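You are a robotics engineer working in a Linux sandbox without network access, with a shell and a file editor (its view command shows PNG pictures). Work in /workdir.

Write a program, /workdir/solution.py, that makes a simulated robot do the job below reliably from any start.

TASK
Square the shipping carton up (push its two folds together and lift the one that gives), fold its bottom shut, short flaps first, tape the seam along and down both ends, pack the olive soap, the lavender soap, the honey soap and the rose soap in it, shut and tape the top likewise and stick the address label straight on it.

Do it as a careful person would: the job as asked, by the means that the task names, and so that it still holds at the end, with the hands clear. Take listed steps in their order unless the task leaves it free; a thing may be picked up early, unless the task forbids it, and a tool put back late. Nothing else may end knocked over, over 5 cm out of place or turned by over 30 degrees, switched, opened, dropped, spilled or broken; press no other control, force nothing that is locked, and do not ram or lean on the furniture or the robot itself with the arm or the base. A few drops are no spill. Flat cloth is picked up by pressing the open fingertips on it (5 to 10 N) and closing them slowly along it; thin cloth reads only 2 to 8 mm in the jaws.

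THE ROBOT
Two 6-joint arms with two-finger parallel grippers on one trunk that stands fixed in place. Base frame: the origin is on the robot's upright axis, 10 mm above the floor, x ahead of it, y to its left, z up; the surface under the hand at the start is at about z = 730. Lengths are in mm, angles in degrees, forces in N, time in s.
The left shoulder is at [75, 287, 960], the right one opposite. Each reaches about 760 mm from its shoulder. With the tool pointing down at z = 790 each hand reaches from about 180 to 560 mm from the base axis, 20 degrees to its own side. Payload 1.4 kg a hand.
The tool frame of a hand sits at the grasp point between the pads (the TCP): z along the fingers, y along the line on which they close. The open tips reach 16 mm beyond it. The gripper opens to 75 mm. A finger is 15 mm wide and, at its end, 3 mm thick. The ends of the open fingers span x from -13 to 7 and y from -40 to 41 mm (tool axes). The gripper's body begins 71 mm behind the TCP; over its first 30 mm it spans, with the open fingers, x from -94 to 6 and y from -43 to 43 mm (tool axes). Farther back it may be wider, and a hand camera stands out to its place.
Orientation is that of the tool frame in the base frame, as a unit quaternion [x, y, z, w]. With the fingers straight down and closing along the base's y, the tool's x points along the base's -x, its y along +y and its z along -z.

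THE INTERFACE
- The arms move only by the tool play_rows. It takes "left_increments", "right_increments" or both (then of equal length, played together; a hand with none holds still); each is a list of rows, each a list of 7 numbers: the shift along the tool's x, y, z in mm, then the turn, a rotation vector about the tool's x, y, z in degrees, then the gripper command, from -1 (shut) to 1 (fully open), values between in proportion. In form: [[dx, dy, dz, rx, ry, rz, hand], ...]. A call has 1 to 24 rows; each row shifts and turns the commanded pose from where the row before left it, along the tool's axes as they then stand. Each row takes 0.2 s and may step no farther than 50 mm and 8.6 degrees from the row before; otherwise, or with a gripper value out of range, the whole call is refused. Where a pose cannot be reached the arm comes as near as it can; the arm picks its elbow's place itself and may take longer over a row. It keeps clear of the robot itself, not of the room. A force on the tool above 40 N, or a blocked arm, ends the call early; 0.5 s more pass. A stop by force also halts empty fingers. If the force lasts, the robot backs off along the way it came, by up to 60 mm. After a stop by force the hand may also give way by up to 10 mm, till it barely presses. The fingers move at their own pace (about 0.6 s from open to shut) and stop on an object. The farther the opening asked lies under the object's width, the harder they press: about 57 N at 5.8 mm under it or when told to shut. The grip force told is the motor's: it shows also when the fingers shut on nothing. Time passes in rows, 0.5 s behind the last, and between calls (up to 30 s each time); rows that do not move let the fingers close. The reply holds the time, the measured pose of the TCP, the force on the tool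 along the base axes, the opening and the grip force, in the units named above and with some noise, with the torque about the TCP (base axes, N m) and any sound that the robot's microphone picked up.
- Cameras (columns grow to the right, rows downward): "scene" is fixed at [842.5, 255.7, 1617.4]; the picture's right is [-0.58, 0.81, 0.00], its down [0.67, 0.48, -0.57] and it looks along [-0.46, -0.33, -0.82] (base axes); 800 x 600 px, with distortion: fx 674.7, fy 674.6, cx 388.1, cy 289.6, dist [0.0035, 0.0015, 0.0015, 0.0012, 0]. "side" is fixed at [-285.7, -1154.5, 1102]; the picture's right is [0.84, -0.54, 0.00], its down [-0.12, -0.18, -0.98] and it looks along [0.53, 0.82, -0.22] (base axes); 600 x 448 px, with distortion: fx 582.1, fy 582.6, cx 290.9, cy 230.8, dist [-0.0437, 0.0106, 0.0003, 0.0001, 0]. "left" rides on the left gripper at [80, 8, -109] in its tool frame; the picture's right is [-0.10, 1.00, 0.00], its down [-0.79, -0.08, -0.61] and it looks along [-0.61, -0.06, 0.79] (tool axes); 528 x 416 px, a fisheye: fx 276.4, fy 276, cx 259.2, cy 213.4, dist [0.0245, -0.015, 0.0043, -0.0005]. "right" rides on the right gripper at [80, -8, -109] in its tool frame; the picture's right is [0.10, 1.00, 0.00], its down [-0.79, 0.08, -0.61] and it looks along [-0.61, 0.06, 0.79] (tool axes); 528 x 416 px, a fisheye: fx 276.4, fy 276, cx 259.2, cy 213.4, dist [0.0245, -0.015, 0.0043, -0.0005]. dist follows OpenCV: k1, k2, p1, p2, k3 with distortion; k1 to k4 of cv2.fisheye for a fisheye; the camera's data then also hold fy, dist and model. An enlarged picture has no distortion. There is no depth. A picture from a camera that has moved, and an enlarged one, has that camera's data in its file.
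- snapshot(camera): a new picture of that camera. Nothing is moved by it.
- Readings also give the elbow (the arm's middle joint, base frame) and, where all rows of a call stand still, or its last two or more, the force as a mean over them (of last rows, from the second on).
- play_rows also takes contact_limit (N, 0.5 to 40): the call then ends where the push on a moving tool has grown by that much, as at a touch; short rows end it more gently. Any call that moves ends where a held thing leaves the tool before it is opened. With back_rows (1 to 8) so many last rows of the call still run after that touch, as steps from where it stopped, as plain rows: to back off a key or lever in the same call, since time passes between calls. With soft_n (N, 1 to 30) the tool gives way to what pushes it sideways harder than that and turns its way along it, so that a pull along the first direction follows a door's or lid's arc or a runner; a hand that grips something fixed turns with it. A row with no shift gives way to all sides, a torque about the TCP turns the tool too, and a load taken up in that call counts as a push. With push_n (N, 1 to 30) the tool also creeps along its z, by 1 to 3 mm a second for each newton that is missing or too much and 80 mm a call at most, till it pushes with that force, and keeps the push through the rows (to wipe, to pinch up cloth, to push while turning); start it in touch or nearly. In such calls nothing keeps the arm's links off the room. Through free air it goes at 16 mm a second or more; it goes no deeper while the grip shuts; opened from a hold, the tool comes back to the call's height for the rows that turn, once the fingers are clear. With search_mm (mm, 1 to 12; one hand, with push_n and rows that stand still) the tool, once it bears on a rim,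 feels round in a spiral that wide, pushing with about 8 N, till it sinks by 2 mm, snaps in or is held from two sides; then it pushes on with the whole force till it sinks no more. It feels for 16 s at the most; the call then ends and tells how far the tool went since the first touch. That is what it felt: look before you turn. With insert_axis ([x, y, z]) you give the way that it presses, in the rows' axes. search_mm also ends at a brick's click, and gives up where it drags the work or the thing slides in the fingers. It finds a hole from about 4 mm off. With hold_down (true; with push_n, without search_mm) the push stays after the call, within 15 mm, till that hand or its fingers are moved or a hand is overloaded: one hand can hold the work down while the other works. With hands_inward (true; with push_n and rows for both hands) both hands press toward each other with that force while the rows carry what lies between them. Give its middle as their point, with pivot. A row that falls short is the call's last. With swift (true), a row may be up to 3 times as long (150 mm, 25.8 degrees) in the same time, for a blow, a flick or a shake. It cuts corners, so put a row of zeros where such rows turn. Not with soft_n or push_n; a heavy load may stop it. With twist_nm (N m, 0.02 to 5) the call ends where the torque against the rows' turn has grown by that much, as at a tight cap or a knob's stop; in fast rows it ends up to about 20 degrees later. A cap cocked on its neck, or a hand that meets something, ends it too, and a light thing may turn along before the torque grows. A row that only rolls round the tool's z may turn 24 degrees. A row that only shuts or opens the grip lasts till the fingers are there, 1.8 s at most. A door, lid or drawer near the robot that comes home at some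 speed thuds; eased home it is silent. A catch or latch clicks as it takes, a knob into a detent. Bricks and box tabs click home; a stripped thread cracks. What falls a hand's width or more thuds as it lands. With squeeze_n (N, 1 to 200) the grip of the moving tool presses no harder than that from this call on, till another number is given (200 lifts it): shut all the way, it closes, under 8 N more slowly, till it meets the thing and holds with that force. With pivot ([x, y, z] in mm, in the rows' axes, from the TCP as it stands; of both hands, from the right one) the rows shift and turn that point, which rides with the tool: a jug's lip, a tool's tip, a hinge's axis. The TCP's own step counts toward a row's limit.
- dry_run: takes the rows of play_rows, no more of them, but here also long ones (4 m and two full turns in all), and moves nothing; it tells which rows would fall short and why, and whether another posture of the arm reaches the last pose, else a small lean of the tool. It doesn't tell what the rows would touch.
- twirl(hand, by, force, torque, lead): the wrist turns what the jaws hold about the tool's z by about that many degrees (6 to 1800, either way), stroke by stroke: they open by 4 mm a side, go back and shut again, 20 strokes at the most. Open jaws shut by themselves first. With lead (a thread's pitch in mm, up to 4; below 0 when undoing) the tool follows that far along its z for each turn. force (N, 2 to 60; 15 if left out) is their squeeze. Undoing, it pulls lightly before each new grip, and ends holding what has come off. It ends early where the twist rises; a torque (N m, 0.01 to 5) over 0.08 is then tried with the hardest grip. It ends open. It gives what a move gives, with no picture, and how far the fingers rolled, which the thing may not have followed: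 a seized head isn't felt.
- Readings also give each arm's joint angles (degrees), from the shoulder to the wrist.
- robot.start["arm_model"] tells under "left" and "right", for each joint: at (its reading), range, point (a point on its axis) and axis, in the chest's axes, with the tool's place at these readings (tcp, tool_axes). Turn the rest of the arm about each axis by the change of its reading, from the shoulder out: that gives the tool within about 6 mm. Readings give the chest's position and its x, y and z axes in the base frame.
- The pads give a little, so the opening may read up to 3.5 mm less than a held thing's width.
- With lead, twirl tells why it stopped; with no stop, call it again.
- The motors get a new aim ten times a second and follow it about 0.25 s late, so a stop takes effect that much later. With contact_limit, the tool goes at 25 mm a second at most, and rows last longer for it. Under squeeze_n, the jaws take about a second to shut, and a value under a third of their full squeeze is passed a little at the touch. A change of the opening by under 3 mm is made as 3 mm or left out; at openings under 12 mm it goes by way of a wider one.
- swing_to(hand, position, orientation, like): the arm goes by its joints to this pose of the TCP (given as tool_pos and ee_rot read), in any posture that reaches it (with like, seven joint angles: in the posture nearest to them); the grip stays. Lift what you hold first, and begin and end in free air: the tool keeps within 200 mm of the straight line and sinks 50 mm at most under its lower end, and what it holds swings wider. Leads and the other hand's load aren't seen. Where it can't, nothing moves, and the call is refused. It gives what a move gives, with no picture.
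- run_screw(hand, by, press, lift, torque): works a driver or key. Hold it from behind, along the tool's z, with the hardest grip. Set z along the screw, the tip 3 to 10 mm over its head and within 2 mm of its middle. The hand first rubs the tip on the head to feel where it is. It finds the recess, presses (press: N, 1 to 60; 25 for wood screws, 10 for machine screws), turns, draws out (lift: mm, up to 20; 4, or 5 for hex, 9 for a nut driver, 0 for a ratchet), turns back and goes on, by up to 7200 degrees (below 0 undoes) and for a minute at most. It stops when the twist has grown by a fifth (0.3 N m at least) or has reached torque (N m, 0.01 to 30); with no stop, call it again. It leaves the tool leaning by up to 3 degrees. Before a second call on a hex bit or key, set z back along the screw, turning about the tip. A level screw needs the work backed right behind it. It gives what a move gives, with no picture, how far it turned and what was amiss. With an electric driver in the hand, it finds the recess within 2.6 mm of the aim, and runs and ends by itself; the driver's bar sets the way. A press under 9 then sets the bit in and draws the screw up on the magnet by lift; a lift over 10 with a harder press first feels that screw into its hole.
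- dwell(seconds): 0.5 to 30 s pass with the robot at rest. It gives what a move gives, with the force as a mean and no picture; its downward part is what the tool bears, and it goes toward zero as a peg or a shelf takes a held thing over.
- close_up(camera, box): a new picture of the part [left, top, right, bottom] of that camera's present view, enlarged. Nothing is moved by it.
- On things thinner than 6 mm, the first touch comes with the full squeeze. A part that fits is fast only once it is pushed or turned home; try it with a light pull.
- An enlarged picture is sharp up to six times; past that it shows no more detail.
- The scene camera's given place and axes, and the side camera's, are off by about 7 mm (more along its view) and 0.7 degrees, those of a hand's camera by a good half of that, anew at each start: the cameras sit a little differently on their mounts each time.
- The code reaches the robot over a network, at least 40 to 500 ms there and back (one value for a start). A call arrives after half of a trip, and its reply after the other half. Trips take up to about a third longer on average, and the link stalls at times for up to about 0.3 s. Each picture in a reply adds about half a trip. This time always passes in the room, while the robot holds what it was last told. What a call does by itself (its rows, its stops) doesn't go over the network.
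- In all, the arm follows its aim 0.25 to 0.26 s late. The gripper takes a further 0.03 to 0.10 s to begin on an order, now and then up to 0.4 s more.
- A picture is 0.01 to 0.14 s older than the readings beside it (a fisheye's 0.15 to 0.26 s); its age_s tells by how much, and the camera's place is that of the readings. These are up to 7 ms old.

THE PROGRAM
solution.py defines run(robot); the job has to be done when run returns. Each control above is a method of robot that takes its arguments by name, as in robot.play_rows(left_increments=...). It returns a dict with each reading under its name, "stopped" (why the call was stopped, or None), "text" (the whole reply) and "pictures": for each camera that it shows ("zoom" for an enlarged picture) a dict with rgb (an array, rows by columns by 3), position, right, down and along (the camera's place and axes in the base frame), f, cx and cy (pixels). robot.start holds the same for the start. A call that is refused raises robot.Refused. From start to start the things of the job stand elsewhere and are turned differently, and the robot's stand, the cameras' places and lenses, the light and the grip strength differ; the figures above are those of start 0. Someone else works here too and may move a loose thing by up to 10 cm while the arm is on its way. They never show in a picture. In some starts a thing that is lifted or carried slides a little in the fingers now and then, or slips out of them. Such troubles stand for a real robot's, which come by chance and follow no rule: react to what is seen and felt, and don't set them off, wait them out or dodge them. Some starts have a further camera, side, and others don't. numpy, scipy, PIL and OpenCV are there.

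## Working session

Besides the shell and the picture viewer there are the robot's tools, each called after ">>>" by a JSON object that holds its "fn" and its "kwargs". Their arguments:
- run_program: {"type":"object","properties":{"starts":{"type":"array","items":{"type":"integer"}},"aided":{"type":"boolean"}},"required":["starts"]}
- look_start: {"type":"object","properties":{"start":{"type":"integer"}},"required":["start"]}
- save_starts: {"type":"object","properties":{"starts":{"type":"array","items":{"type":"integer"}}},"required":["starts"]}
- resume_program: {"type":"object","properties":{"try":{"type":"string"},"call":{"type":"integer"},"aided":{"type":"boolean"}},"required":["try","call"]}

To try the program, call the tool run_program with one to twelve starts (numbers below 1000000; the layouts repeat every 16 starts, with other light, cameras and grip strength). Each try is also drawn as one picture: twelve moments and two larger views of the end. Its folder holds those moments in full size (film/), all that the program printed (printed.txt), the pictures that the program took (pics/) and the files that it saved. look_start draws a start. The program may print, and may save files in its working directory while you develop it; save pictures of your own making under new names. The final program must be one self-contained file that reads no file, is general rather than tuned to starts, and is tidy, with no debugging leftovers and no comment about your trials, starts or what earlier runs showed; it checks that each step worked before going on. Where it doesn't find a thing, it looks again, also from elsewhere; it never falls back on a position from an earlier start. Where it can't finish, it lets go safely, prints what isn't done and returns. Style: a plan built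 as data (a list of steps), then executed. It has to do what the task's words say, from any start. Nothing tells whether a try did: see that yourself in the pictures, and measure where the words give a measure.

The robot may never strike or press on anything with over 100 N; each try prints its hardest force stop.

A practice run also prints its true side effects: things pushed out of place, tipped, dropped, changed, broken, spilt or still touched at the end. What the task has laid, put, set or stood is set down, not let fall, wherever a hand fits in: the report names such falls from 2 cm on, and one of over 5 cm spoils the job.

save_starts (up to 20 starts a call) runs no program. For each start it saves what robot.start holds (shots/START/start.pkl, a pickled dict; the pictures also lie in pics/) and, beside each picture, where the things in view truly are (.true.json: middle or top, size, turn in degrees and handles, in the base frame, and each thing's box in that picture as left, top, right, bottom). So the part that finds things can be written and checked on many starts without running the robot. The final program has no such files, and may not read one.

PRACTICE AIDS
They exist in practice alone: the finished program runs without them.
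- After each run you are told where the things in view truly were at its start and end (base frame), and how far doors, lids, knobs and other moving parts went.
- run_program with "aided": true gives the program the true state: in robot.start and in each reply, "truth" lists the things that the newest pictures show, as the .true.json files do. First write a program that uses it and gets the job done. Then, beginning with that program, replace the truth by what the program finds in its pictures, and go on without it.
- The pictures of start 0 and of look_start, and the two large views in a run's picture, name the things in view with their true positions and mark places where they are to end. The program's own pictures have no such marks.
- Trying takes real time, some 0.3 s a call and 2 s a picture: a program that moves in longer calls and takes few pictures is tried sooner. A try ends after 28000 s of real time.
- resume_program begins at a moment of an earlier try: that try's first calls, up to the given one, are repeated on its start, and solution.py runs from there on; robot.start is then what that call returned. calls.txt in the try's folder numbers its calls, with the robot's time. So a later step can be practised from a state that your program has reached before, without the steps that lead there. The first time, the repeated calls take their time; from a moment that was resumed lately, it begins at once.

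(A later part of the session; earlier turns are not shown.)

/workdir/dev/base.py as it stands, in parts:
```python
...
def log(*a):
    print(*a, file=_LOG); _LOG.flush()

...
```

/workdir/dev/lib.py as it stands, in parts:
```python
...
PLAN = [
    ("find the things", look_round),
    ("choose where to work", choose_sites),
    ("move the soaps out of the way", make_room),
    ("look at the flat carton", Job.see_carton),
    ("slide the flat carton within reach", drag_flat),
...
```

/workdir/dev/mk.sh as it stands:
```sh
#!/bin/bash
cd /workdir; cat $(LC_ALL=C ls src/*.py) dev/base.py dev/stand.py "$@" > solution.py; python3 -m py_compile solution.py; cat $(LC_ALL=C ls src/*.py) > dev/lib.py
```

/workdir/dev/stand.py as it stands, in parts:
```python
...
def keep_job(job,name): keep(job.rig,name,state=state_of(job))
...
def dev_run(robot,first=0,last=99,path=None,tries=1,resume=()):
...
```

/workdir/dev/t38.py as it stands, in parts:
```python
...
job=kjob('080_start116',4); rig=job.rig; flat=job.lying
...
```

View /workdir/dev/m.png

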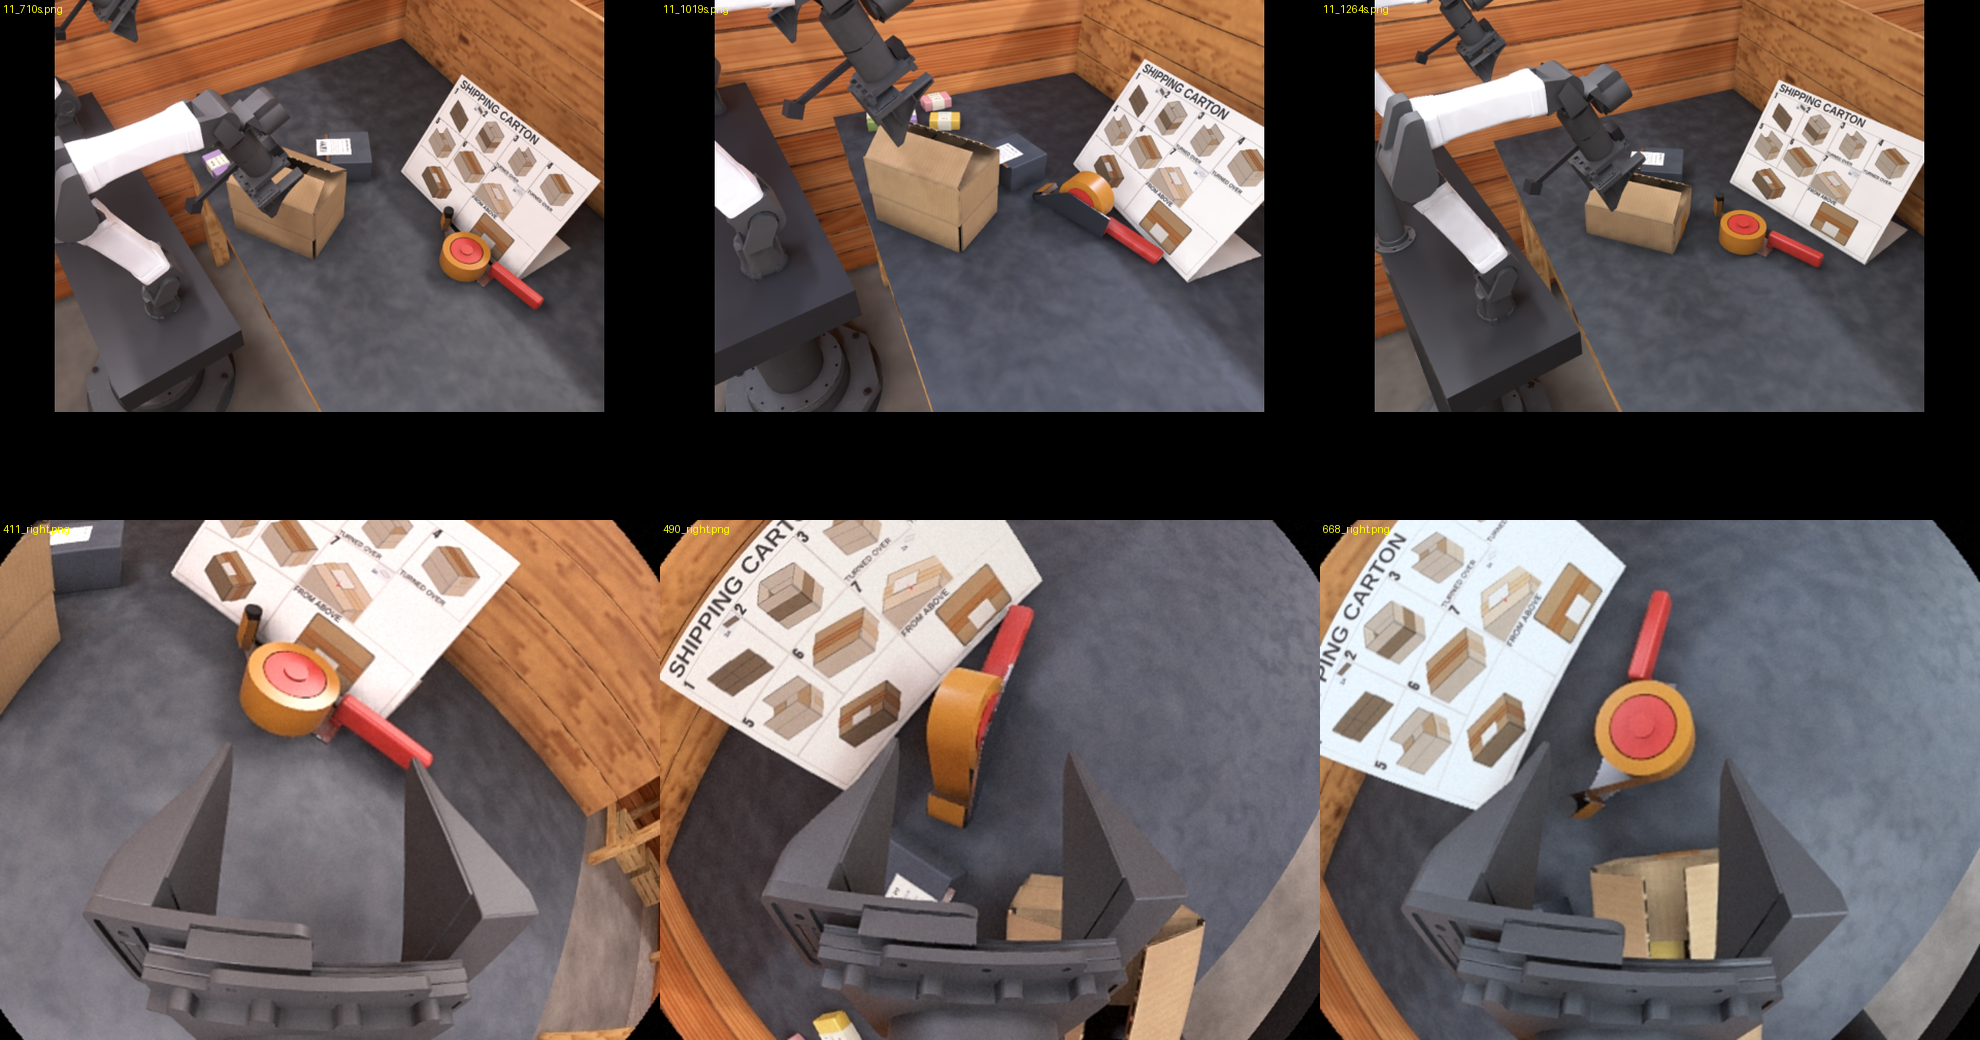

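```bash
cd /workdir; cat src/g_tape.py; cat dev/base.py | head -80; cat dev/exp.py; grep -n "RAKES" src/*.py | head -3
```

```text
# ---------------------------------------------------------------- taping

OVER, BESIDE = 12, 126  # where the roller's middle is as it touches the carton's top or its end
DOWN_END = (12, 20, 28)  # how far below the top the tape is looked for
STROKE = ((BESIDE + 25, -55, -15), (BESIDE, -12, -15), (104, OVER, 5), (10, OVER, 15), (-40, OVER, 35), (-90, OVER, 52),
          (-BESIDE, 0, 55), (-BESIDE, -55, 55), (-BESIDE - 40, -55, 15))  # the roller's x and z, the gun's pitch
BRACES = np.array([touching(vec(x, 58, 5), rotv(Z * way) @ rotv(Y * -tilt) @ down(roll))
                   for x, tilt, way, roll in product((-85, -70, -55, -40), (45, 55, 65), range(-45, -19, 5), (0, 15, 30, 45))])


def gun_at(top, stops):
    """The gun with its roller over the seam, set to be drawn toward -x; at pitch 0 its handle is upright."""
    return np.expand_dims(top, -3) @ np.array([touching(vec(x, 0, z), rotv(Y * -pitch) @ axes(-Y, X), ROLLER)
                                               for x, z, pitch in stops])


def stroke_marks(rig, tops, without=()):
    """How easily cartons with these tops are taped."""
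    guns, room = gun_at(tops, STROKE), Room(rig.table, rig.solids("carton", "gun", *without))
    clear = (distance(carried(guns, GUN_BALLS[:, :3]), room.solids) - GUN_BALLS[:, 3]).min((1, 2))
    return np.minimum(room.ease("right", guns @ GUN_GRASP, 22), clear)


def brace_way(rig, top, margin, without=()):
    """The left hand's way onto the carton's corner, beside the gun as it goes down the end."""
    ending = gun_at(top, STROKE[3:-1])
    taping = sweep("right", [*ending, *gun_at(top, [(-BESIDE - 9, -10, 55), STROKE[-1]])] @ GUN_GRASP, 22, margin=margin)
    guns = [solid for gun in ending for solid in moved(GUN, gun)]
    room = Room(rig.table, rig.solids("carton", *without) + guns, taping, -20 * Z)
    return room.choose("left", [shift(0, 0, 40) @ top, top] @ BRACES[:, None], "the carton's corner",
                       dislike=7 * BRACES[:, 2, 2] - BRACES[:, 0, 3] / 10)


def rehearse_tape(rig, box, rim, without=(), margin=12):
    top = box @ shift(0, 0, rim + 4)
    check(stroke_marks(rig, top[None], without)[0] > (1 if without else -6), "there is no room to draw the tape gun along")
    brace_way(rig, top, margin, without)


def tape(job):
    """Lay tape up one end, along the seam and down the other end, and cut it; the left hand keeps the carton shut."""
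    rig, left, right, site = job.rig, job.rig["left"], job.rig["right"], job.sites["work"]
    if job.taped == job.rim:
        with suppress(Trouble):
            return check_tape(job)
    shove_box(job, site, lambda: rehearse_tape(rig, job.box, job.rim, (), 12 if remoteness([job.box], site)[0] > 14 else 6))
    take_gun(job)
    top = job.box @ shift(0, 0, job.rim + 4)
    along = top[:3, 0]

    def draw(stops, force=(0, 0, 0), speed=50):
        rig.move({"right": gun_at(top, stops) @ inv(right.held)}, speed=speed,
                 push={"right": (vec(*force), apply(right.held, ROLLER))})
        log_roller(job, top, stops)

    brace = brace_way(rig, top, 6)
    hold = [top @ touching(vec(-80, 0, up), rotv(Y * -40) @ axes(-Z, Y)) for up in (60, 30, 0)]
    left.opening = 64
    rig.travel("left", hold[0])
    rig.move({"left": hold[1:2 + (job.taped == job.rim)]}, speed=50)
    force = 0
    for most in (14, 22, 22):
        force = min(most, force + 29 - left.force[2])
        rig.move({"left": hold[2]}, speed=40, push={"left": (-force * Z, TIP)})
    log('   hold', round(force), I(left.force))
    job.note_box(flaps=(90, 90, 90, 90))
    rig.travel("right", gun_at(top, STROKE)[0] @ inv(right.held))
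    check(see_held_gun(job), "the tape gun has slid in the fingers")
    draw([(BESIDE, -55, -15)])
    draw([(BESIDE, -55, -15), (BESIDE, -12, -15)], -4 * along, 40)
    draw([(BESIDE - 3, -10, -15), (BESIDE - 5, 4, -10), (110, 10, 0)])
    draw([(104, OVER, 5), (10, OVER, 15)], -6 * Z)
    job.taped = job.rim
    rig.ease_off("left")
    rig.move({"left": pose(-40 * along) @ hold[0]})
    left.opening = 0
    rig.travel("left", brace[0])
    rig.move({"left": brace[1]}, speed=50)
    rig.move({"left": brace[1]}, push={"left": (-20 * Z, TIP)})
    log('   brace', I(apply(inv(top) @ brace[1], TIP)), I(apply(inv(top) @ left.pose, TIP)), I(left.force @ top[:3, :3]))
    draw([(-40, OVER, 35), (-90, OVER, 52), (-102, OVER, 53)], -6 * Z)
    draw([(-112, OVER, 54), (-BESIDE - 6, 6, 55), (-BESIDE - 9, -16, 55)])
    draw([(-BESIDE, -16, 55), (-BESIDE, -55, 55)], 4 * along, 40)
    log('   brace', I(apply(inv(top) @ left.pose, TIP)), I(left.force @ top[:3, :3]))
    draw([(-BESIDE, -55, 30)], 2 * along)
    draw([(-BESIDE - 40, -55, 15)])
    rig.ease_off("left")
    rig.move({"left": brace[0]})
    job.free("left")
    draw([(-BESIDE - 40, 40, 15)], speed=120)
    put_gun_down(job)
    check_tape(job)


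def taped_share(views, face, along):
    """The share of a line on one of the carton's faces that some view shows more orange than the card on both sides."""
    points, more = apply(face, grid(along, (-50, -8, 8, 50), 0)), np.full(len(along), -np.inf)
    for view in views:
        orange = view.sample(points, cv2.blur(view.tints[0] + view.tints[1], (3, 3)))
        clear = view.sample(points, view.clear).min(1) > 0.9
        more = np.maximum(more, np.where(clear, orange[:, 1:3].min(1) - orange[:, ::3].mean(1), -np.inf))
    if len(views) and more.min() < 0.2: log('  orange', I(100 * more[np.isfinite(more)]))
    return np.sum(more > 0.1) / max(np.isfinite(more).sum(), 1)


def shows_tape(job, views, sides, face, along, **sight):
    """Whether tape lies along a line. Glare takes its colour away, so it is also looked at from elsewhere."""
    while len(views) < 4 and taped_share(views, face, along) < 0.85:
        views.append(job.watch(sides, apply(face, [(along[0], -50, 0), (along[-1], 50, 0)]), earlier=views, **sight))
        record(job, 'tape', views[-1:], end=face)
    return taped_share(views, face, along) > 0.6


def end_face(way):
    """One of the carton's ends, from the middle of its shut top: x leads down it and z out of it."""
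    return turn(Z, way) @ shift(114, 0, 0) @ turn(Y, 90)


def check_tape(job):
    job.flaps = [90] * 4
    views = job.see_carton(["right"])
    top = job.box @ shift(0, 0, job.rim + 4)
    check(shows_tape(job, views, SIDES, top, range(-100, 101, 20)), "the tape does not cover the seam")
    for side, way in (("right", 0), ("left", 180)):
        end = top @ end_face(way)
        check(shows_tape(job, [], [side], end, DOWN_END, steep=35, far=260, toward=end[:3, 2]), "the tape does not go down an end")

import pickle, time, os, sys, traceback
np.set_printoptions(precision=1, suppress=True, linewidth=200)
_LOG = open('log.txt', 'w') if not os.environ.get('OFFLINE') else sys.stdout
def log(*a):
    print(*a, file=_LOG); _LOG.flush()

class Spy:
    """dev wrapper: counts calls, keeps truth, saves debug pictures"""
    def __init__(s, robot):
        s.r=robot; s.start=robot.start; s.Refused=robot.Refused; s.n=0; s.T={}; s.k=0; s.cams={}; s.moved=-1; s.see(robot.start)
    def see(s,r):
        for t in r.get('truth',[]): s.T[t['name'].replace('shipping carton','').strip() or 'front wall']=dict(t,n=s.n)
    def __getattr__(s,name):
        def call(**kw):
            s.n+=1; r=getattr(s.r,name)(**kw); s.see(r)
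            if name=='play_rows': s.moved=s.n
            if name in('play_rows','dwell'):
                extra=[l for l in r['text'].split('\n') if not l.startswith(('left_','right_','chest','time_s','left joints','right joints','stops so far','hardest'))]
                if extra and 'as much as was asked' not in extra[0]: log(f'  [{s.n}]',' / '.join(extra).replace(' hand out of reach, approached as far as the arm can',' SHORT').replace('the arm would meet the ','').replace('the force on the tool changed by as much as was asked','touch').split('; the commanded pose')[0][:150])
            return r
        return call
    def zoom(s, cam, p, size, tag=''):
        if cam not in s.cams: s.cams[cam] = s.start['pictures'][cam] if cam in s.start['pictures'] else s.snapshot(camera=cam)['pictures'][cam]
        c = s.cams[cam]; d = np.asarray(p) - c['position']; z = d @ c['along']
        u, v = c['cx'] + c['f'] * (d @ c['right'])/z, c['cy'] + c['f'] * (d @ c['down'])/z; r = c['f'] * size / z / 2
        H,W=c['rgb'].shape[:2]; r=min(r,W/2-2); u=np.clip(u,r,W-r); v=np.clip(v,.75*r,H-.75*r)
        s.save(s.close_up(camera=cam,box=[int(a) for a in (u - r, v - .75 * r, u + r, v + .75 * r)])['pictures']['zoom']['rgb'],cam+'_'+tag)
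    def save(s,rgb,tag):
        cv2.imwrite(f'{s.k:03d}_{tag}.png',rgb[...,::-1]); s.k+=1
    def carton(s, tag=''):
        f=s.T.get('front wall',{}); g=lambda n:f"{s.T[n]['now']:.0f}" if n in s.T and s.T[n]['n']>=s.n-1 else '?'
        log('  T',tag, *([I(f['centre']), f['yaw'], f['tilt']] if f.get('n',-9)>=s.n-1 else []),'W',g('left wall'),g('back wall'),*[e[0]+' '+','.join(g(f'{k} {e} flap') for k in ('left','right','front','back')) for e in ('bottom','top')])
def I(v): return ','.join(str(int(round(a))) for a in v)
def show(rig,tag,hs=SIDES):
    log(f'[{rig.robot.n}]',tag,*[f"|{h[0]} {I(rig[h].pose[:3,3])} e{I(rig[h].read[:3,3]-rig[h].aim[:3,3])} {apart(rig[h].read,rig[h].aim)[1]:.0f}d F{I(rig[h].force)} w{rig[h].width}" for h in ([hs] if isinstance(hs,str) else hs)])
def keep(rig,name,**more):
    rig.rest()
    pickle.dump(dict(hands={h:vars(rig[h]) for h in SIDES},zero=ZERO_ERRORS,table=rig.table,things=rig.things,T=rig.robot.T,cams=rig.robot.cams,n=rig.robot.n,**more),open(name+'.pkl','wb'))
def load(robot,path):
    d=pickle.load(open('/workdir/runs/'+path+'.pkl','rb')); spy=Spy(robot); spy.T={**d['T'],**spy.T}; spy.n=d['n']; spy.cams=d['cams']; rig=Rig(spy)
    for h in SIDES: vars(rig[h]).update(d['hands'][h])
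    ZERO_ERRORS.update(d.get('zero') or {h:d['hands'][h]['offsets'] for h in SIDES})
    if 'zero' not in d: JOINT_GIVE[:]=(0,.1,.1,.4,.4,.4); JOINT_PLAY[:]=0
    rig.table=d.get('table',733); rig.things=d.get('things',{})
    return rig,spy,d
tip=touching
def true_things(rig):
    for n,t in rig.robot.T.items():
        if 'soap' in n or 'feeder' in n:
            s=vec(*t['size'])/2; rig.things[n]=[block(pose(t['centre'],rotv(Z*t['yaw'])),-s,s)]
def box_frame(spy,zt=733):
    f=spy.T['front wall']; new=lambda n:spy.T[n]['n']>=spy.n-1
    a,b=('front wall','back wall') if new('back wall') and new('front wall') else ('left wall','right wall')
    if not (new(a) and new(b)): log('  STALE')
    c=(vec(*spy.T[a]['centre'])+spy.T[b]['centre'])/2
    return pose((c[0],c[1],zt),rotv(Z*f['yaw']))
def run(robot): dev_run(robot,tries=8)
src/e_job.py:8:RAKES = fingertips(Z, 12)
src/e_job.py:138:                              for far, up in ((behind, 80), (behind, 14), (-50, 14), (-35, 14), (-35, 80))]) @ RAKES[:, None]
```

```bash
cd /workdir; cat src/a_kin.py | sed -n 95,222p; cat dev/r.py
```

```text
def yaws_of(poses):
    return np.degrees(np.arctan2(poses[:, 1, 0], poses[:, 0, 0]))


def sn(angle):
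    return math.sin(math.radians(angle))


def cs(angle):
    return math.cos(math.radians(angle))


def level(angle):
    return vec(cs(angle), sn(angle), 0)


def down(yaw=0.0):
    return axes(-Z, level(yaw + 90))


TIP = (0, 0, 16)


def touching(p, R, own=TIP):
    """The tool pose with these axes that has one of the tool's own points at p."""
    return pose(p - R @ vec(*own), R)


ARM_BASE = {"left": vec(60, 300, 960), "right": vec(60, -300, 960)}
LINKS = np.array([[20, 0, 0], [0, 0, 264], [-60, 0, 245], [0, 0, 74], [0, 0, 0], [44, 0, 166.3]], float)
JOINT_AXES = np.array([Z, Y, Y, Y, -X, Z])
JOINT_LOW = vec(-148, -88, 2, -88, -88, -118)
JOINT_HIGH = vec(148, 118, 175, 88, 88, 118)
ZERO_ERRORS = {side: np.zeros(6) for side in SIDES}  # true less read joint angles; the calibration fills them in


def from_base(side, poses):
    return np.linalg.norm((poses[..., :3, 3] - ARM_BASE[side])[..., :2], axis=-1)


def joints_read(side, reading):
    q = reading[side + "_joint angles"]
    s = 1 if side == "right" else -1
    return vec(s * q[0], q[1], q[3], q[4], s * (90 - q[5]), s * q[6])


def joints_told(side, q):
    s = 1 if side == "right" else -1
    return [float(v) for v in (s * q[0], q[1], 0, q[2], q[3], 90 - s * q[4], s * q[5])]


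def hinge(axis, angles):
    """Rotation matrices about one axis, for an array of angles in degrees."""
    a = np.radians(angles)[..., None, None]
    K = np.array([[0, -axis[2], axis[1]], [axis[2], 0, -axis[0]], [-axis[1], axis[0], 0]])
    return np.eye(3) + np.sin(a) * K + (1 - np.cos(a)) * (K @ K)


def chain(side, q):
    """Frames at the six joints (after their turn) and at the tool, for one or many sets of joint angles."""
    q = np.asarray(q, float)
    frames = np.tile(np.eye(4), (7, *q.shape[:-1], 1, 1))
    p, R = ARM_BASE[side], np.eye(3)
    for j in range(7):
        if j < 6:
            R = R @ hinge(JOINT_AXES[j], q[..., j])
        frames[j, ..., :3, :3], frames[j, ..., :3, 3] = R, p
        p = p + R @ LINKS[min(j, 5)]
    return frames


def forward(side, q):
    return chain(side, q)[6]


def inverse(side, T):
    """Joint angles for one or many tool poses, and how far they stay inside their ranges (negative: out of reach)."""
    R = T[..., :3, :3]
    w = T[..., :3, 3] - R @ LINKS[5] - ARM_BASE[side]
    q1 = np.degrees(np.arctan2(w[..., 1], w[..., 0]))
    R = hinge(Z, -q1) @ R
    q5 = np.degrees(np.arcsin(np.clip(R[..., 1, 2], -1, 1)))
    pitch = (np.arctan2(R[..., 0, 2], R[..., 2, 2]) + 0.5) % (2 * np.pi) - 0.5
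    r = np.hypot(w[..., 0], w[..., 1]) - 20 - 74 * np.sin(pitch)
    h = w[..., 2] - 74 * np.cos(pitch)
    d, a, b = np.hypot(r, h), 264.0, math.hypot(245, 60)
    bend = np.arccos(np.clip((d * d - a * a - b * b) / (2 * a * b), -1, 1))
    q2 = np.degrees(np.arctan2(r, h) - np.arctan2(b * np.sin(bend), a + b * np.cos(bend)))
    q3 = np.degrees(bend + math.atan2(60, 245))
    pitch = np.degrees(pitch)
    R = hinge(X, q5) @ hinge(Y, -pitch) @ R
    q = np.stack([q1, q2, q3, pitch - q2 - q3, q5, np.degrees(np.arctan2(R[..., 1, 0], R[..., 0, 0]))], axis=-1)
    read = q - ZERO_ERRORS[side]
    return q, np.minimum(np.minimum(read - JOINT_LOW, JOINT_HIGH - read).min(-1), (a + b - d - 8) / 2)


LINK_MASS = vec(0.15, 1.47, 0.98, 0.47, 0.40, 0.75)
LINK_MIDDLE = np.array([[10, 0, 0], [0, 0, 132], [-54, 0, 122], [0, 0, 55], [-35, 0, 3], [0, 0, 75]], float)
JOINT_GIVE = vec(0, 0.03, 0.04, 0.28, 0.42, 0)
JOINT_PLAY = vec(0, 0, 0, 0.07, 0.07, 0)


def sag(side, q):
    """Degrees by which the joints yield to the arm's weight, unseen by the motors."""
    frames = chain(side, q)
    middles = np.array([apply(T, m) for T, m in zip(frames, LINK_MIDDLE)])
    torque = np.zeros(6)
    for j in range(6):
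        arm = LINK_MASS[j:] @ (middles[j:] - frames[j][:3, 3])
        torque[j] = 9.81e-3 * vec(-arm[1], arm[0], 0) @ frames[j][:3, :3] @ JOINT_AXES[j]
    return JOINT_GIVE * torque + JOINT_PLAY * np.tanh(torque / 0.03)


JOINT_STIFFNESS = vec(260, 200, 280, 8.5, 9, 8)


def leaned(side, q, loads):
    """The joint angles to ask for so that the soft joints rest at q while the tool exerts forces at points of its own."""
    frames = chain(side, q)
    turning = np.einsum("j...ab,jb->j...a", frames[:6, ..., :3, :3], JOINT_AXES)
    torque = sum((np.cross(turning, frames[6, ..., :3, :] @ (*at, 1) - frames[:6, ..., :3, 3]) * force).sum(-1) for force, at in loads)
    return q + np.degrees(np.moveaxis(torque, 0, -1) / 1000 / JOINT_STIFFNESS)


def lean(side, T, loads):
    q = leaned(side, inverse(side, T)[0], loads)
    q[4] = np.clip(q[4], -89, 89)
    return forward(side, q)
"""real perception offline: job=real_job(run,step); pview(job,png)"""
import os,sys,types,json,glob,pickle,numpy as np
os.environ['OFFLINE']='1'
S=types.ModuleType('S'); exec(''.join(open(f).read() for f in sorted(glob.glob('/workdir/src/*.py'))+['/workdir/dev/base.py','/workdir/dev/stand.py']),vars(S))
class R:
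    Refused=KeyError
    def __init__(s): s.start=pickle.load(open(sorted(glob.glob('/workdir/shots/*/start.pkl'))[0],'rb'))
    def snapshot(s,camera): return dict(pictures={camera:s.p})
def real_job(run,step):
    job=S.JOB[0]=S.load_job(R(),f'{run}/s{step}'); return job
def pview(job,f):
    p=json.load(open(f[:-3]+'json')); p['rgb']=S.cv2.imread(f)[...,::-1]; job.rig.robot.r.p=p
    return job.look(f.split('_')[-1][:-4])
def pics(run): return sorted(glob.glob(f'/workdir/runs/{run}/pics/*.png'),key=lambda f:int(f.split('/')[-1].split('_')[0]))
```

```bash
cd /workdir; grep -n "def DEV\b\|def DEV(" -A10 dev/stand.py | cut -c1-220; grep -n "def dev_run" -A32 dev/stand.py | cut -c1-220; grep -n "def fingertips" -A8 src/*.py; grep -n "def keep_job\|def save_job\|def load_job" -A8 dev/stand.py | cut -c1-240
```

```text
29:def DEV(job,tag,hs=(),p=None,size=480,cam='scene'):
30-    rig=job.rig
31-    if OFFLINE: return
32-    if hs: show(rig,tag,hs)
33-    if PICS and job.lying is not None: rig.robot.zoom(cam,(apply(job.lying,(60,0,60)) if job.box is None else apply(job.box,(0,0,job.rim))) if p is None else p,size,tag.split()[0])
34-def keep_job(job,name): keep(job.rig,name,state=state_of(job))
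35-def load_job(robot,path):
36-    rig,spy,d=load(robot,path); z=dict(ZERO_ERRORS); job=Job(spy); ZERO_ERRORS.update(z); job.rig=job.scene.rig=rig; st=dict(d['state']); vars(job.scene).update(st.pop('scene')); vars(job).update(st); return job
37-def dev_run(robot,first=0,last=99,path=None,tries=1,resume=()):
38-    if robot.start['time_s']>1:
39-        def miss(p): d=pickle.load(open(f'/workdir/runs/{p[0]}/s{p[1]}.pkl','rb')); return sum(np.linalg.norm(d['hands'][h]['read'][:3,3]-robot.start[h+'_tool_pos']) for h in SIDES)
37:def dev_run(robot,first=0,last=99,path=None,tries=1,resume=()):
38-    if robot.start['time_s']>1:
39-        def miss(p): d=pickle.load(open(f'/workdir/runs/{p[0]}/s{p[1]}.pkl','rb')); return sum(np.linalg.norm(d['hands'][h]['read'][:3,3]-robot.start[h+'_tool_pos']) for h in SIDES)
40-        path,first=min(resume,key=miss)
41-    global TRIES; TRIES=tries
42-    job=JOB[0]=load_job(robot,f'{path}/s{first}') if path else Job(Spy(robot))
43-    for k,(what,do,*args) in list(enumerate(PLAN))[first:last]:
44-        if k>first: keep_job(job,f's{k}')
45-        log(f'#{k} [{job.rig.robot.n}] {job.rig.reply["time_s"]:.0f}s',what)
46-        if not carry_out(job,what,do,*args): log('GAVE UP'); return
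47-    if k+1==len(PLAN): let_go(job); DEV(job,'done',(),None,400)
48-    keep_job(job,f's{k+1}'); log(f'#{k+1} [{job.rig.robot.n}] end')
49-def DEV_MISHAP(job,e):
50-    log(f'TROUBLE [{job.rig.robot.n}]',str(e)[:110] if isinstance(e,Trouble) else traceback.format_exc()[-900:],'@'+'>'.join(f'{x.name}' for x in traceback.extract_tb(e.__traceback__)[1:-1])); DEV(job,'fail')
51-def log_lift(job,lift,angle):
52-    if OFFLINE or angle>35: return
53-    r=job.rig; L=inv(job.lying); p=apply(L@r['right'].pose,(0,39*np.sign(lift[0][:3,1]@job.lying[:3,0]),16))
54-    log('   lift',angle,'r',I(p),'F',I(L[:3,:3]@r['right'].force),'l',I(apply(L@r['left'].pose,TIP)),'felt',round(apply(L@lift[2],(0,39*np.sign(lift[0][:3,1]@job.lying[:3,0]),16))[2],1))
55-    if os.environ.get('LIFTPIC') and angle in(2,12,35): DEV(job,'lift',(),apply(job.lying,(200,0,30)),300)
src/ab_room.py:58:def fingertips(normal, slope=15):
src/ab_room.py-59-    """Poses that touch a plane through the origin with the very tips of the shut fingers."""
src/ab_room.py-60-    own = np.vstack([FINGERS, PALM])
src/ab_room.py-61-    heights = normal @ ATTITUDES @ (own[:, :3] - TIP).T - own[:, 3]
src/ab_room.py-62-    lowest = heights[:, :8].min(1)
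src/ab_room.py-63-    rise = (heights[:, 8:] - lowest[:, None]) / np.linalg.norm(own[8:, :3] - TIP, axis=1)
src/ab_room.py-64-    return np.array([touching(-lowest[k] * normal, ATTITUDES[k]) for k in np.flatnonzero(rise.min(1) > sn(slope))])
src/ab_room.py-65-
src/ab_room.py-66-
34:def keep_job(job,name): keep(job.rig,name,state=state_of(job))
35:def load_job(robot,path):
36-    rig,spy,d=load(robot,path); z=dict(ZERO_ERRORS); job=Job(spy); ZERO_ERRORS.update(z); job.rig=job.scene.rig=rig; st=dict(d['state']); vars(job.scene).update(st.pop('scene')); vars(job).update(st); return job
37-def dev_run(robot,first=0,last=99,path=None,tries=1,resume=()):
38-    if robot.start['time_s']>1:
39-        def miss(p): d=pickle.load(open(f'/workdir/runs/{p[0]}/s{p[1]}.pkl','rb')); return sum(np.linalg.norm(d['hands'][h]['read'][:3,3]-robot.start[h+'_tool_pos']) for h in SIDES)
40-        path,first=min(resume,key=miss)
41-    global TRIES; TRIES=tries
42-    job=JOB[0]=load_job(robot,f'{path}/s{first}') if path else Job(Spy(robot))
43-    for k,(what,do,*args) in list(enumerate(PLAN))[first:last]:
```

```bash
cd /workdir; grep -n "^PICS\|PICS *=" dev/stand.py | cut -c1-200; python3 - <<'E'
import sys; sys.path.insert(0,'dev')
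s=open('dev/stand.py').read()
s=s.replace("""    for k,(what,do,*args) in list(enumerate(PLAN))[first:last]:
        if k>first: keep_job(job,f's{k}')
""","""    first%=100; plain=let_go
    def letting(job):
        plain(job)
        if job.gun_amiss and k<28: n=100*(job.attempt+1)+k; keep_job(job,f's{n}'); log(f' kept {n} [{job.rig.robot.n}]')
    globals()['let_go']=letting
    for k,(what,do,*args) in list(enumerate(PLAN))[first:last]:
        if k>first: keep_job(job,f's{k}')
""")
open('dev/stand.py','w').write(s)
E
cat > dev/exp2.py <<'E'
PICS=False
def run(robot): dev_run(robot,tries=2,last=25)
E
dev/mk.sh dev/exp2.py; grep -n "def rest" -A8 src/b_rig.py
```

```text
2:OFFLINE=bool(os.environ.get('OFFLINE')); PICS=True
252:    def rest(self, seconds=0.5):
253-        self.note(self.robot.dwell(seconds=seconds))
254-
255-    def look(self, side, box=None):
256-        if box is None:
257-            picture = self.robot.snapshot(camera=side)["pictures"][side]
258-        else:
259-            picture = self.robot.close_up(camera=side, box=[int(v) for v in box])["pictures"]["zoom"]
260-        hand = self[side]
```

>>> {"fn": "run_program", "kwargs": {"starts": [241,245,251], "aided": true}}

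```text
start 241: the program ran to its end; ended at 1081 s after 591 calls; force stops 0; side effects: none; picture: runs/108_start241/film.png
truly, at the start (base frame, mm): shipping carton middle [369.0, -261.0, 737.0], turned -77.0 degrees; olive soap middle [380.0, -52.0, 751.0], turned -85.0 degrees; shipping carton inside top [331.0, -270.0, 813.0], turned -77.0 degrees; lavender soap middle [382.0, 39.0, 751.0], turned -7.0 degrees; honey soap middle [490.0, -16.0, 751.0], turned -8.0 degrees; rose soap middle [453.0, 138.0, 751.0], turned -119.0 degrees; address label middle [627.0, -72.0, 810.0], turned -121.0 degrees; shipping carton left wall middle [361.0, -227.0, 743.0], turned to 2.0 degrees (shut 90.0, open 0.0); shipping carton left bottom flap middle [283.0, -245.0, 743.0], turned to 0.0 degrees (shut 90.0, open 0.0); shipping carton front bottom flap middle [288.0, -280.0, 737.0], turned to 0.0 degrees (shut 90.0, open 0.0); shipping carton left top flap middle [439.0, -208.0, 743.0], turned to 0.0 degrees (shut 90.0, open 0.0); shipping carton front top flap middle [451.0, -242.0, 737.0], turned to 0.0 degrees (shut 90.0, open 0.0); shipping carton back wall middle [404.0, -407.0, 746.0], turned to 178.0 degrees (shut 90.0, open 0.0); shipping carton back bottom flap middle [322.0, -426.0, 746.0], turned to 0.0 degrees (shut 90.0, open 0.0); shipping carton back top flap middle [485.0, -387.0, 746.0], turned to 0.0 degrees (shut 90.0, open 0.0); shipping carton right wall middle [412.0, -441.0, 739.0], turned to 2.0 degrees (shut 90.0, open 0.0)
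truly, at the end (base frame, mm): shipping carton middle [484.0, -162.0, 782.0], turned -55.0 degrees; olive soap middle [467.0, -239.0, 759.0], turned -55.0 degrees; shipping carton inside top [422.0, -207.0, 743.0], turned -55.0 degrees; lavender soap middle [409.0, -161.0, 759.0], turned 126.0 degrees; honey soap middle [470.0, -247.0, 792.0], turned -56.0 degrees; rose soap middle [412.0, -161.0, 792.0], turned 128.0 degrees; address label middle [627.0, -72.0, 810.0], turned -121.0 degrees; shipping carton left wall middle [359.0, -118.0, 782.0], turned to 87.4 degrees (shut 90.0, open 0.0); shipping carton left top flap middle [382.0, -148.0, 824.0], turned to 90.0 degrees (shut 90.0, open 0.0); red tape gun middle [482.0, -587.0, 764.0], turned 29.0 degrees; shipping carton right wall middle [488.0, -301.0, 782.0], turned to 87.4 degrees (shut 90.0, open 0.0); shipping carton right top flap middle [465.0, -270.0, 824.0], turned to 90.0 degrees (shut 90.0, open 0.0); shipping carton left bottom flap middle [382.0, -148.0, 740.0], turned to 89.7 degrees (shut 90.0, open 0.0); shipping carton front top flap middle [453.0, -184.0, 828.0], turned to 90.3 degrees (shut 90.0, open 0.0); shipping carton back top flap middle [394.0, -234.0, 828.0], turned to 90.3 degrees (shut 90.0, open 0.0); shipping carton back wall middle [363.0, -256.0, 782.0], turned to 92.6 degrees (shut 90.0, open 0.0)
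truly, parts that move: shipping carton left wall turns from 90 (shut) to 0 (open) degrees: 2 at the start, 2 to 134 on the way, 87.4 at the end; shipping carton left bottom flap turns from 90 (shut) to 0 (open) degrees: 0 at the start, 0 to 113.2 on the way, 89.7 at the end; shipping carton front bottom flap turns from 90 (shut) to 0 (open) degrees: 0 at the start, -1.9 to 90.3 on the way, 90 at the end; shipping carton left top flap turns from 90 (shut) to 0 (open) degrees: 0 at the start, 0 to 101 on the way, 90 at the end; shipping carton front top flap turns from 90 (shut) to 0 (open) degrees: 0 at the start, -1.6 to 90.3 on the way, 90.3 at the end; shipping carton back wall turns from 90 (shut) to 0 (open) degrees: 178 at the start, 46 to 178 on the way, 92.6 at the end; shipping carton back bottom flap turns from 90 (shut) to 0 (open) degrees: 0 at the start, -4.7 to 90.3 on the way, 90 at the end; shipping carton back top flap turns from 90 (shut) to 0 (open) degrees: 0 at the start, -2 to 90.3 on the way, 90.3 at the end

start 245: the program ran to its end; ended at 1170 s after 552 calls; force stops 0; side effects: none; picture: runs/108_start245/film.png
truly, at the start (base frame, mm): shipping carton middle [401.0, -272.0, 732.0], turned -91.0 degrees; olive soap middle [611.0, -16.0, 747.0], turned 19.0 degrees; shipping carton inside top [361.0, -271.0, 809.0], turned -91.0 degrees; lavender soap middle [478.0, 59.0, 747.0], turned -28.0 degrees; honey soap middle [386.0, 126.0, 747.0], turned -104.0 degrees; rose soap middle [430.0, -64.0, 747.0], turned -99.0 degrees; address label middle [609.0, -186.0, 806.0], turned -88.0 degrees; shipping carton left bottom flap middle [322.0, -235.0, 739.0], turned to 0.0 degrees (shut 90.0, open 0.0); shipping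 carton front bottom flap middle [317.0, -270.0, 732.0], turned to 0.0 degrees (shut 90.0, open 0.0); shipping carton left wall middle [402.0, -237.0, 739.0], turned to 2.0 degrees (shut 90.0, open 0.0); shipping carton left top flap middle [482.0, -239.0, 739.0], turned to 0.0 degrees (shut 90.0, open 0.0); shipping carton back bottom flap middle [314.0, -420.0, 741.0], turned to 0.0 degrees (shut 90.0, open 0.0); shipping carton front top flap middle [485.0, -274.0, 732.0], turned to 0.0 degrees (shut 90.0, open 0.0); shipping carton back wall middle [397.0, -422.0, 741.0], turned to 178.0 degrees (shut 90.0, open 0.0); shipping carton right bottom flap middle [317.0, -455.0, 735.0], turned to -0.0 degrees (shut 90.0, open 0.0); shipping carton right wall middle [397.0, -457.0, 735.0], turned to 2.0 degrees (shut 90.0, open 0.0)
truly, at the end (base frame, mm): shipping carton middle [501.0, -78.0, 778.0], turned -130.0 degrees; olive soap middle [426.0, -77.0, 754.0], turned -131.0 degrees; lavender soap middle [491.0, 5.0, 754.0], turned 49.0 degrees; honey soap middle [424.0, -79.0, 787.0], turned -130.0 degrees; rose soap middle [568.0, 169.0, 747.0], turned -11.0 degrees; address label middle [609.0, -186.0, 806.0], turned -88.0 degrees; shipping carton right top flap middle [368.0, -117.0, 858.0], turned to -0.0 degrees (shut 90.0, open 0.0); shipping carton back top flap middle [379.0, 15.0, 862.0], turned to -0.1 degrees (shut 90.0, open 0.0); shipping carton right wall middle [368.0, -117.0, 778.0], turned to 87.4 degrees (shut 90.0, open 0.0); shipping carton front top flap middle [501.0, -78.0, 862.0], turned to -0.1 degrees (shut 90.0, open 0.0); shipping carton left top flap middle [511.0, 54.0, 858.0], turned to 0.4 degrees (shut 90.0, open 0.0); shipping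 carton back wall middle [379.0, 15.0, 778.0], turned to 92.6 degrees (shut 90.0, open 0.0); shipping carton right bottom flap middle [392.0, -87.0, 736.0], turned to 89.9 degrees (shut 90.0, open 0.0); shipping carton left wall middle [511.0, 55.0, 778.0], turned to 87.4 degrees (shut 90.0, open 0.0); shipping carton back bottom flap middle [408.0, -9.0, 732.0], turned to 90.2 degrees (shut 90.0, open 0.0); shipping carton front bottom flap middle [472.0, -54.0, 732.0], turned to 90.2 degrees (shut 90.0, open 0.0)
truly, parts that move: shipping carton left bottom flap turns from 90 (shut) to 0 (open) degrees: 0 at the start, 0 to 116.7 on the way, 89.9 at the end; shipping carton front bottom flap turns from 90 (shut) to 0 (open) degrees: 0 at the start, -1.8 to 90.3 on the way, 90.2 at the end; shipping carton left wall turns from 90 (shut) to 0 (open) degrees: 2 at the start, 2 to 134.3 on the way, 87.4 at the end; shipping carton left top flap turns from 90 (shut) to 0 (open) degrees: 0 at the start, 0 to 4.4 on the way, 0.4 at the end; shipping carton back bottom flap turns from 90 (shut) to 0 (open) degrees: 0 at the start, -6.7 to 90.3 on the way, 90.2 at the end; shipping carton front top flap turns from 90 (shut) to 0 (open) degrees: 0 at the start, -1 to 1.2 on the way, -0.1 at the end; shipping carton back wall turns from 90 (shut) to 0 (open) degrees: 178 at the start, 45.7 to 178 on the way, 92.6 at the end; shipping carton right bottom flap turns from 90 (shut) to 0 (open) degrees: -0 at the start, -0 to 129.7 on the way, 89.9 at the end
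Could not pack soap 4 of 4: the rose soap was out of reach
Could not pack soap 4 of 4: stopped in row 4 (left hand): the held thing left the tool; the commanded pose is now the measured one

start 251: the program ran to its end; ended at 1169 s after 584 calls; force stops 0; side effects: none; picture: runs/108_start251/film.png
truly, at the start (base frame, mm): shipping carton middle [442.0, -265.0, 745.0], turned -53.0 degrees; olive soap middle [426.0, -40.0, 760.0], turned 149.0 degrees; shipping carton inside top [411.0, -289.0, 822.0], turned -53.0 degrees; lavender soap middle [389.0, 200.0, 760.0], turned -176.0 degrees; honey soap middle [569.0, 176.0, 760.0], turned 146.0 degrees; rose soap middle [340.0, 56.0, 760.0], turned -107.0 degrees; address label middle [612.0, 9.0, 818.0], turned -130.0 degrees; shipping carton left bottom flap middle [357.0, -285.0, 752.0], turned to 0.0 degrees (shut 90.0, open 0.0); shipping carton left wall middle [421.0, -237.0, 752.0], turned to 2.0 degrees (shut 90.0, open 0.0); shipping carton front bottom flap middle [375.0, -315.0, 745.0], turned to 0.0 degrees (shut 90.0, open 0.0); shipping carton left top flap middle [485.0, -189.0, 752.0], turned to 0.0 degrees (shut 90.0, open 0.0); shipping carton front top flap middle [509.0, -214.0, 745.0], turned to 0.0 degrees (shut 90.0, open 0.0); label feeder middle [641.0, -15.0, 781.0], turned -130.0 degrees; shipping carton back bottom flap middle [466.0, -435.0, 754.0], turned to 0.0 degrees (shut 90.0, open 0.0); shipping carton back wall middle [533.0, -384.0, 754.0], turned to 178.0 degrees (shut 90.0, open 0.0)
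truly, at the end (base frame, mm): shipping carton middle [545.0, -76.0, 791.0], turned -53.0 degrees; olive soap middle [528.0, -160.0, 767.0], turned -52.0 degrees; shipping carton inside top [483.0, -121.0, 751.0], turned -53.0 degrees; lavender soap middle [468.0, -75.0, 767.0], turned 127.0 degrees; honey soap middle [532.0, -156.0, 800.0], turned 126.0 degrees; rose soap middle [470.0, -76.0, 800.0], turned 126.0 degrees; address label middle [612.0, 9.0, 818.0], turned -130.0 degrees; shipping carton right wall middle [552.0, -214.0, 791.0], turned to 87.4 degrees (shut 90.0, open 0.0); shipping carton left wall middle [419.0, -34.0, 791.0], turned to 87.4 degrees (shut 90.0, open 0.0); shipping carton right top flap middle [528.0, -184.0, 833.0], turned to 90.0 degrees (shut 90.0, open 0.0); shipping carton left top flap middle [443.0, -64.0, 833.0], turned to 90.0 degrees (shut 90.0, open 0.0); shipping carton back top flap middle [456.0, -150.0, 836.0], turned to 90.3 degrees (shut 90.0, open 0.0); shipping carton right bottom flap middle [528.0, -184.0, 749.0], turned to 89.7 degrees (shut 90.0, open 0.0); shipping carton back wall middle [426.0, -172.0, 791.0], turned to 92.6 degrees (shut 90.0, open 0.0); shipping carton left bottom flap middle [443.0, -64.0, 749.0], turned to 89.7 degrees (shut 90.0, open 0.0); shipping carton front top flap middle [514.0, -98.0, 836.0], turned to 90.3 degrees (shut 90.0, open 0.0)
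truly, parts that move: shipping carton left bottom flap turns from 90 (shut) to 0 (open) degrees: 0 at the start, 0 to 131.2 on the way, 89.7 at the end; shipping carton left wall turns from 90 (shut) to 0 (open) degrees: 2 at the start, 2 to 135 on the way, 87.4 at the end; shipping carton front bottom flap turns from 90 (shut) to 0 (open) degrees: 0 at the start, -1.9 to 90.3 on the way, 90 at the end; shipping carton left top flap turns from 90 (shut) to 0 (open) degrees: 0 at the start, 0 to 101 on the way, 90 at the end; shipping carton front top flap turns from 90 (shut) to 0 (open) degrees: 0 at the start, -1.1 to 90.3 on the way, 90.3 at the end; shipping carton back bottom flap turns from 90 (shut) to 0 (open) degrees: 0 at the start, -5.6 to 90.3 on the way, 90 at the end; shipping carton back wall turns from 90 (shut) to 0 (open) degrees: 178 at the start, 45 to 178 on the way, 92.6 at the end; shipping carton back top flap turns from 90 (shut) to 0 (open) degrees: 0 at the start, -2 to 90.3 on the way, 90.3 at the end
```

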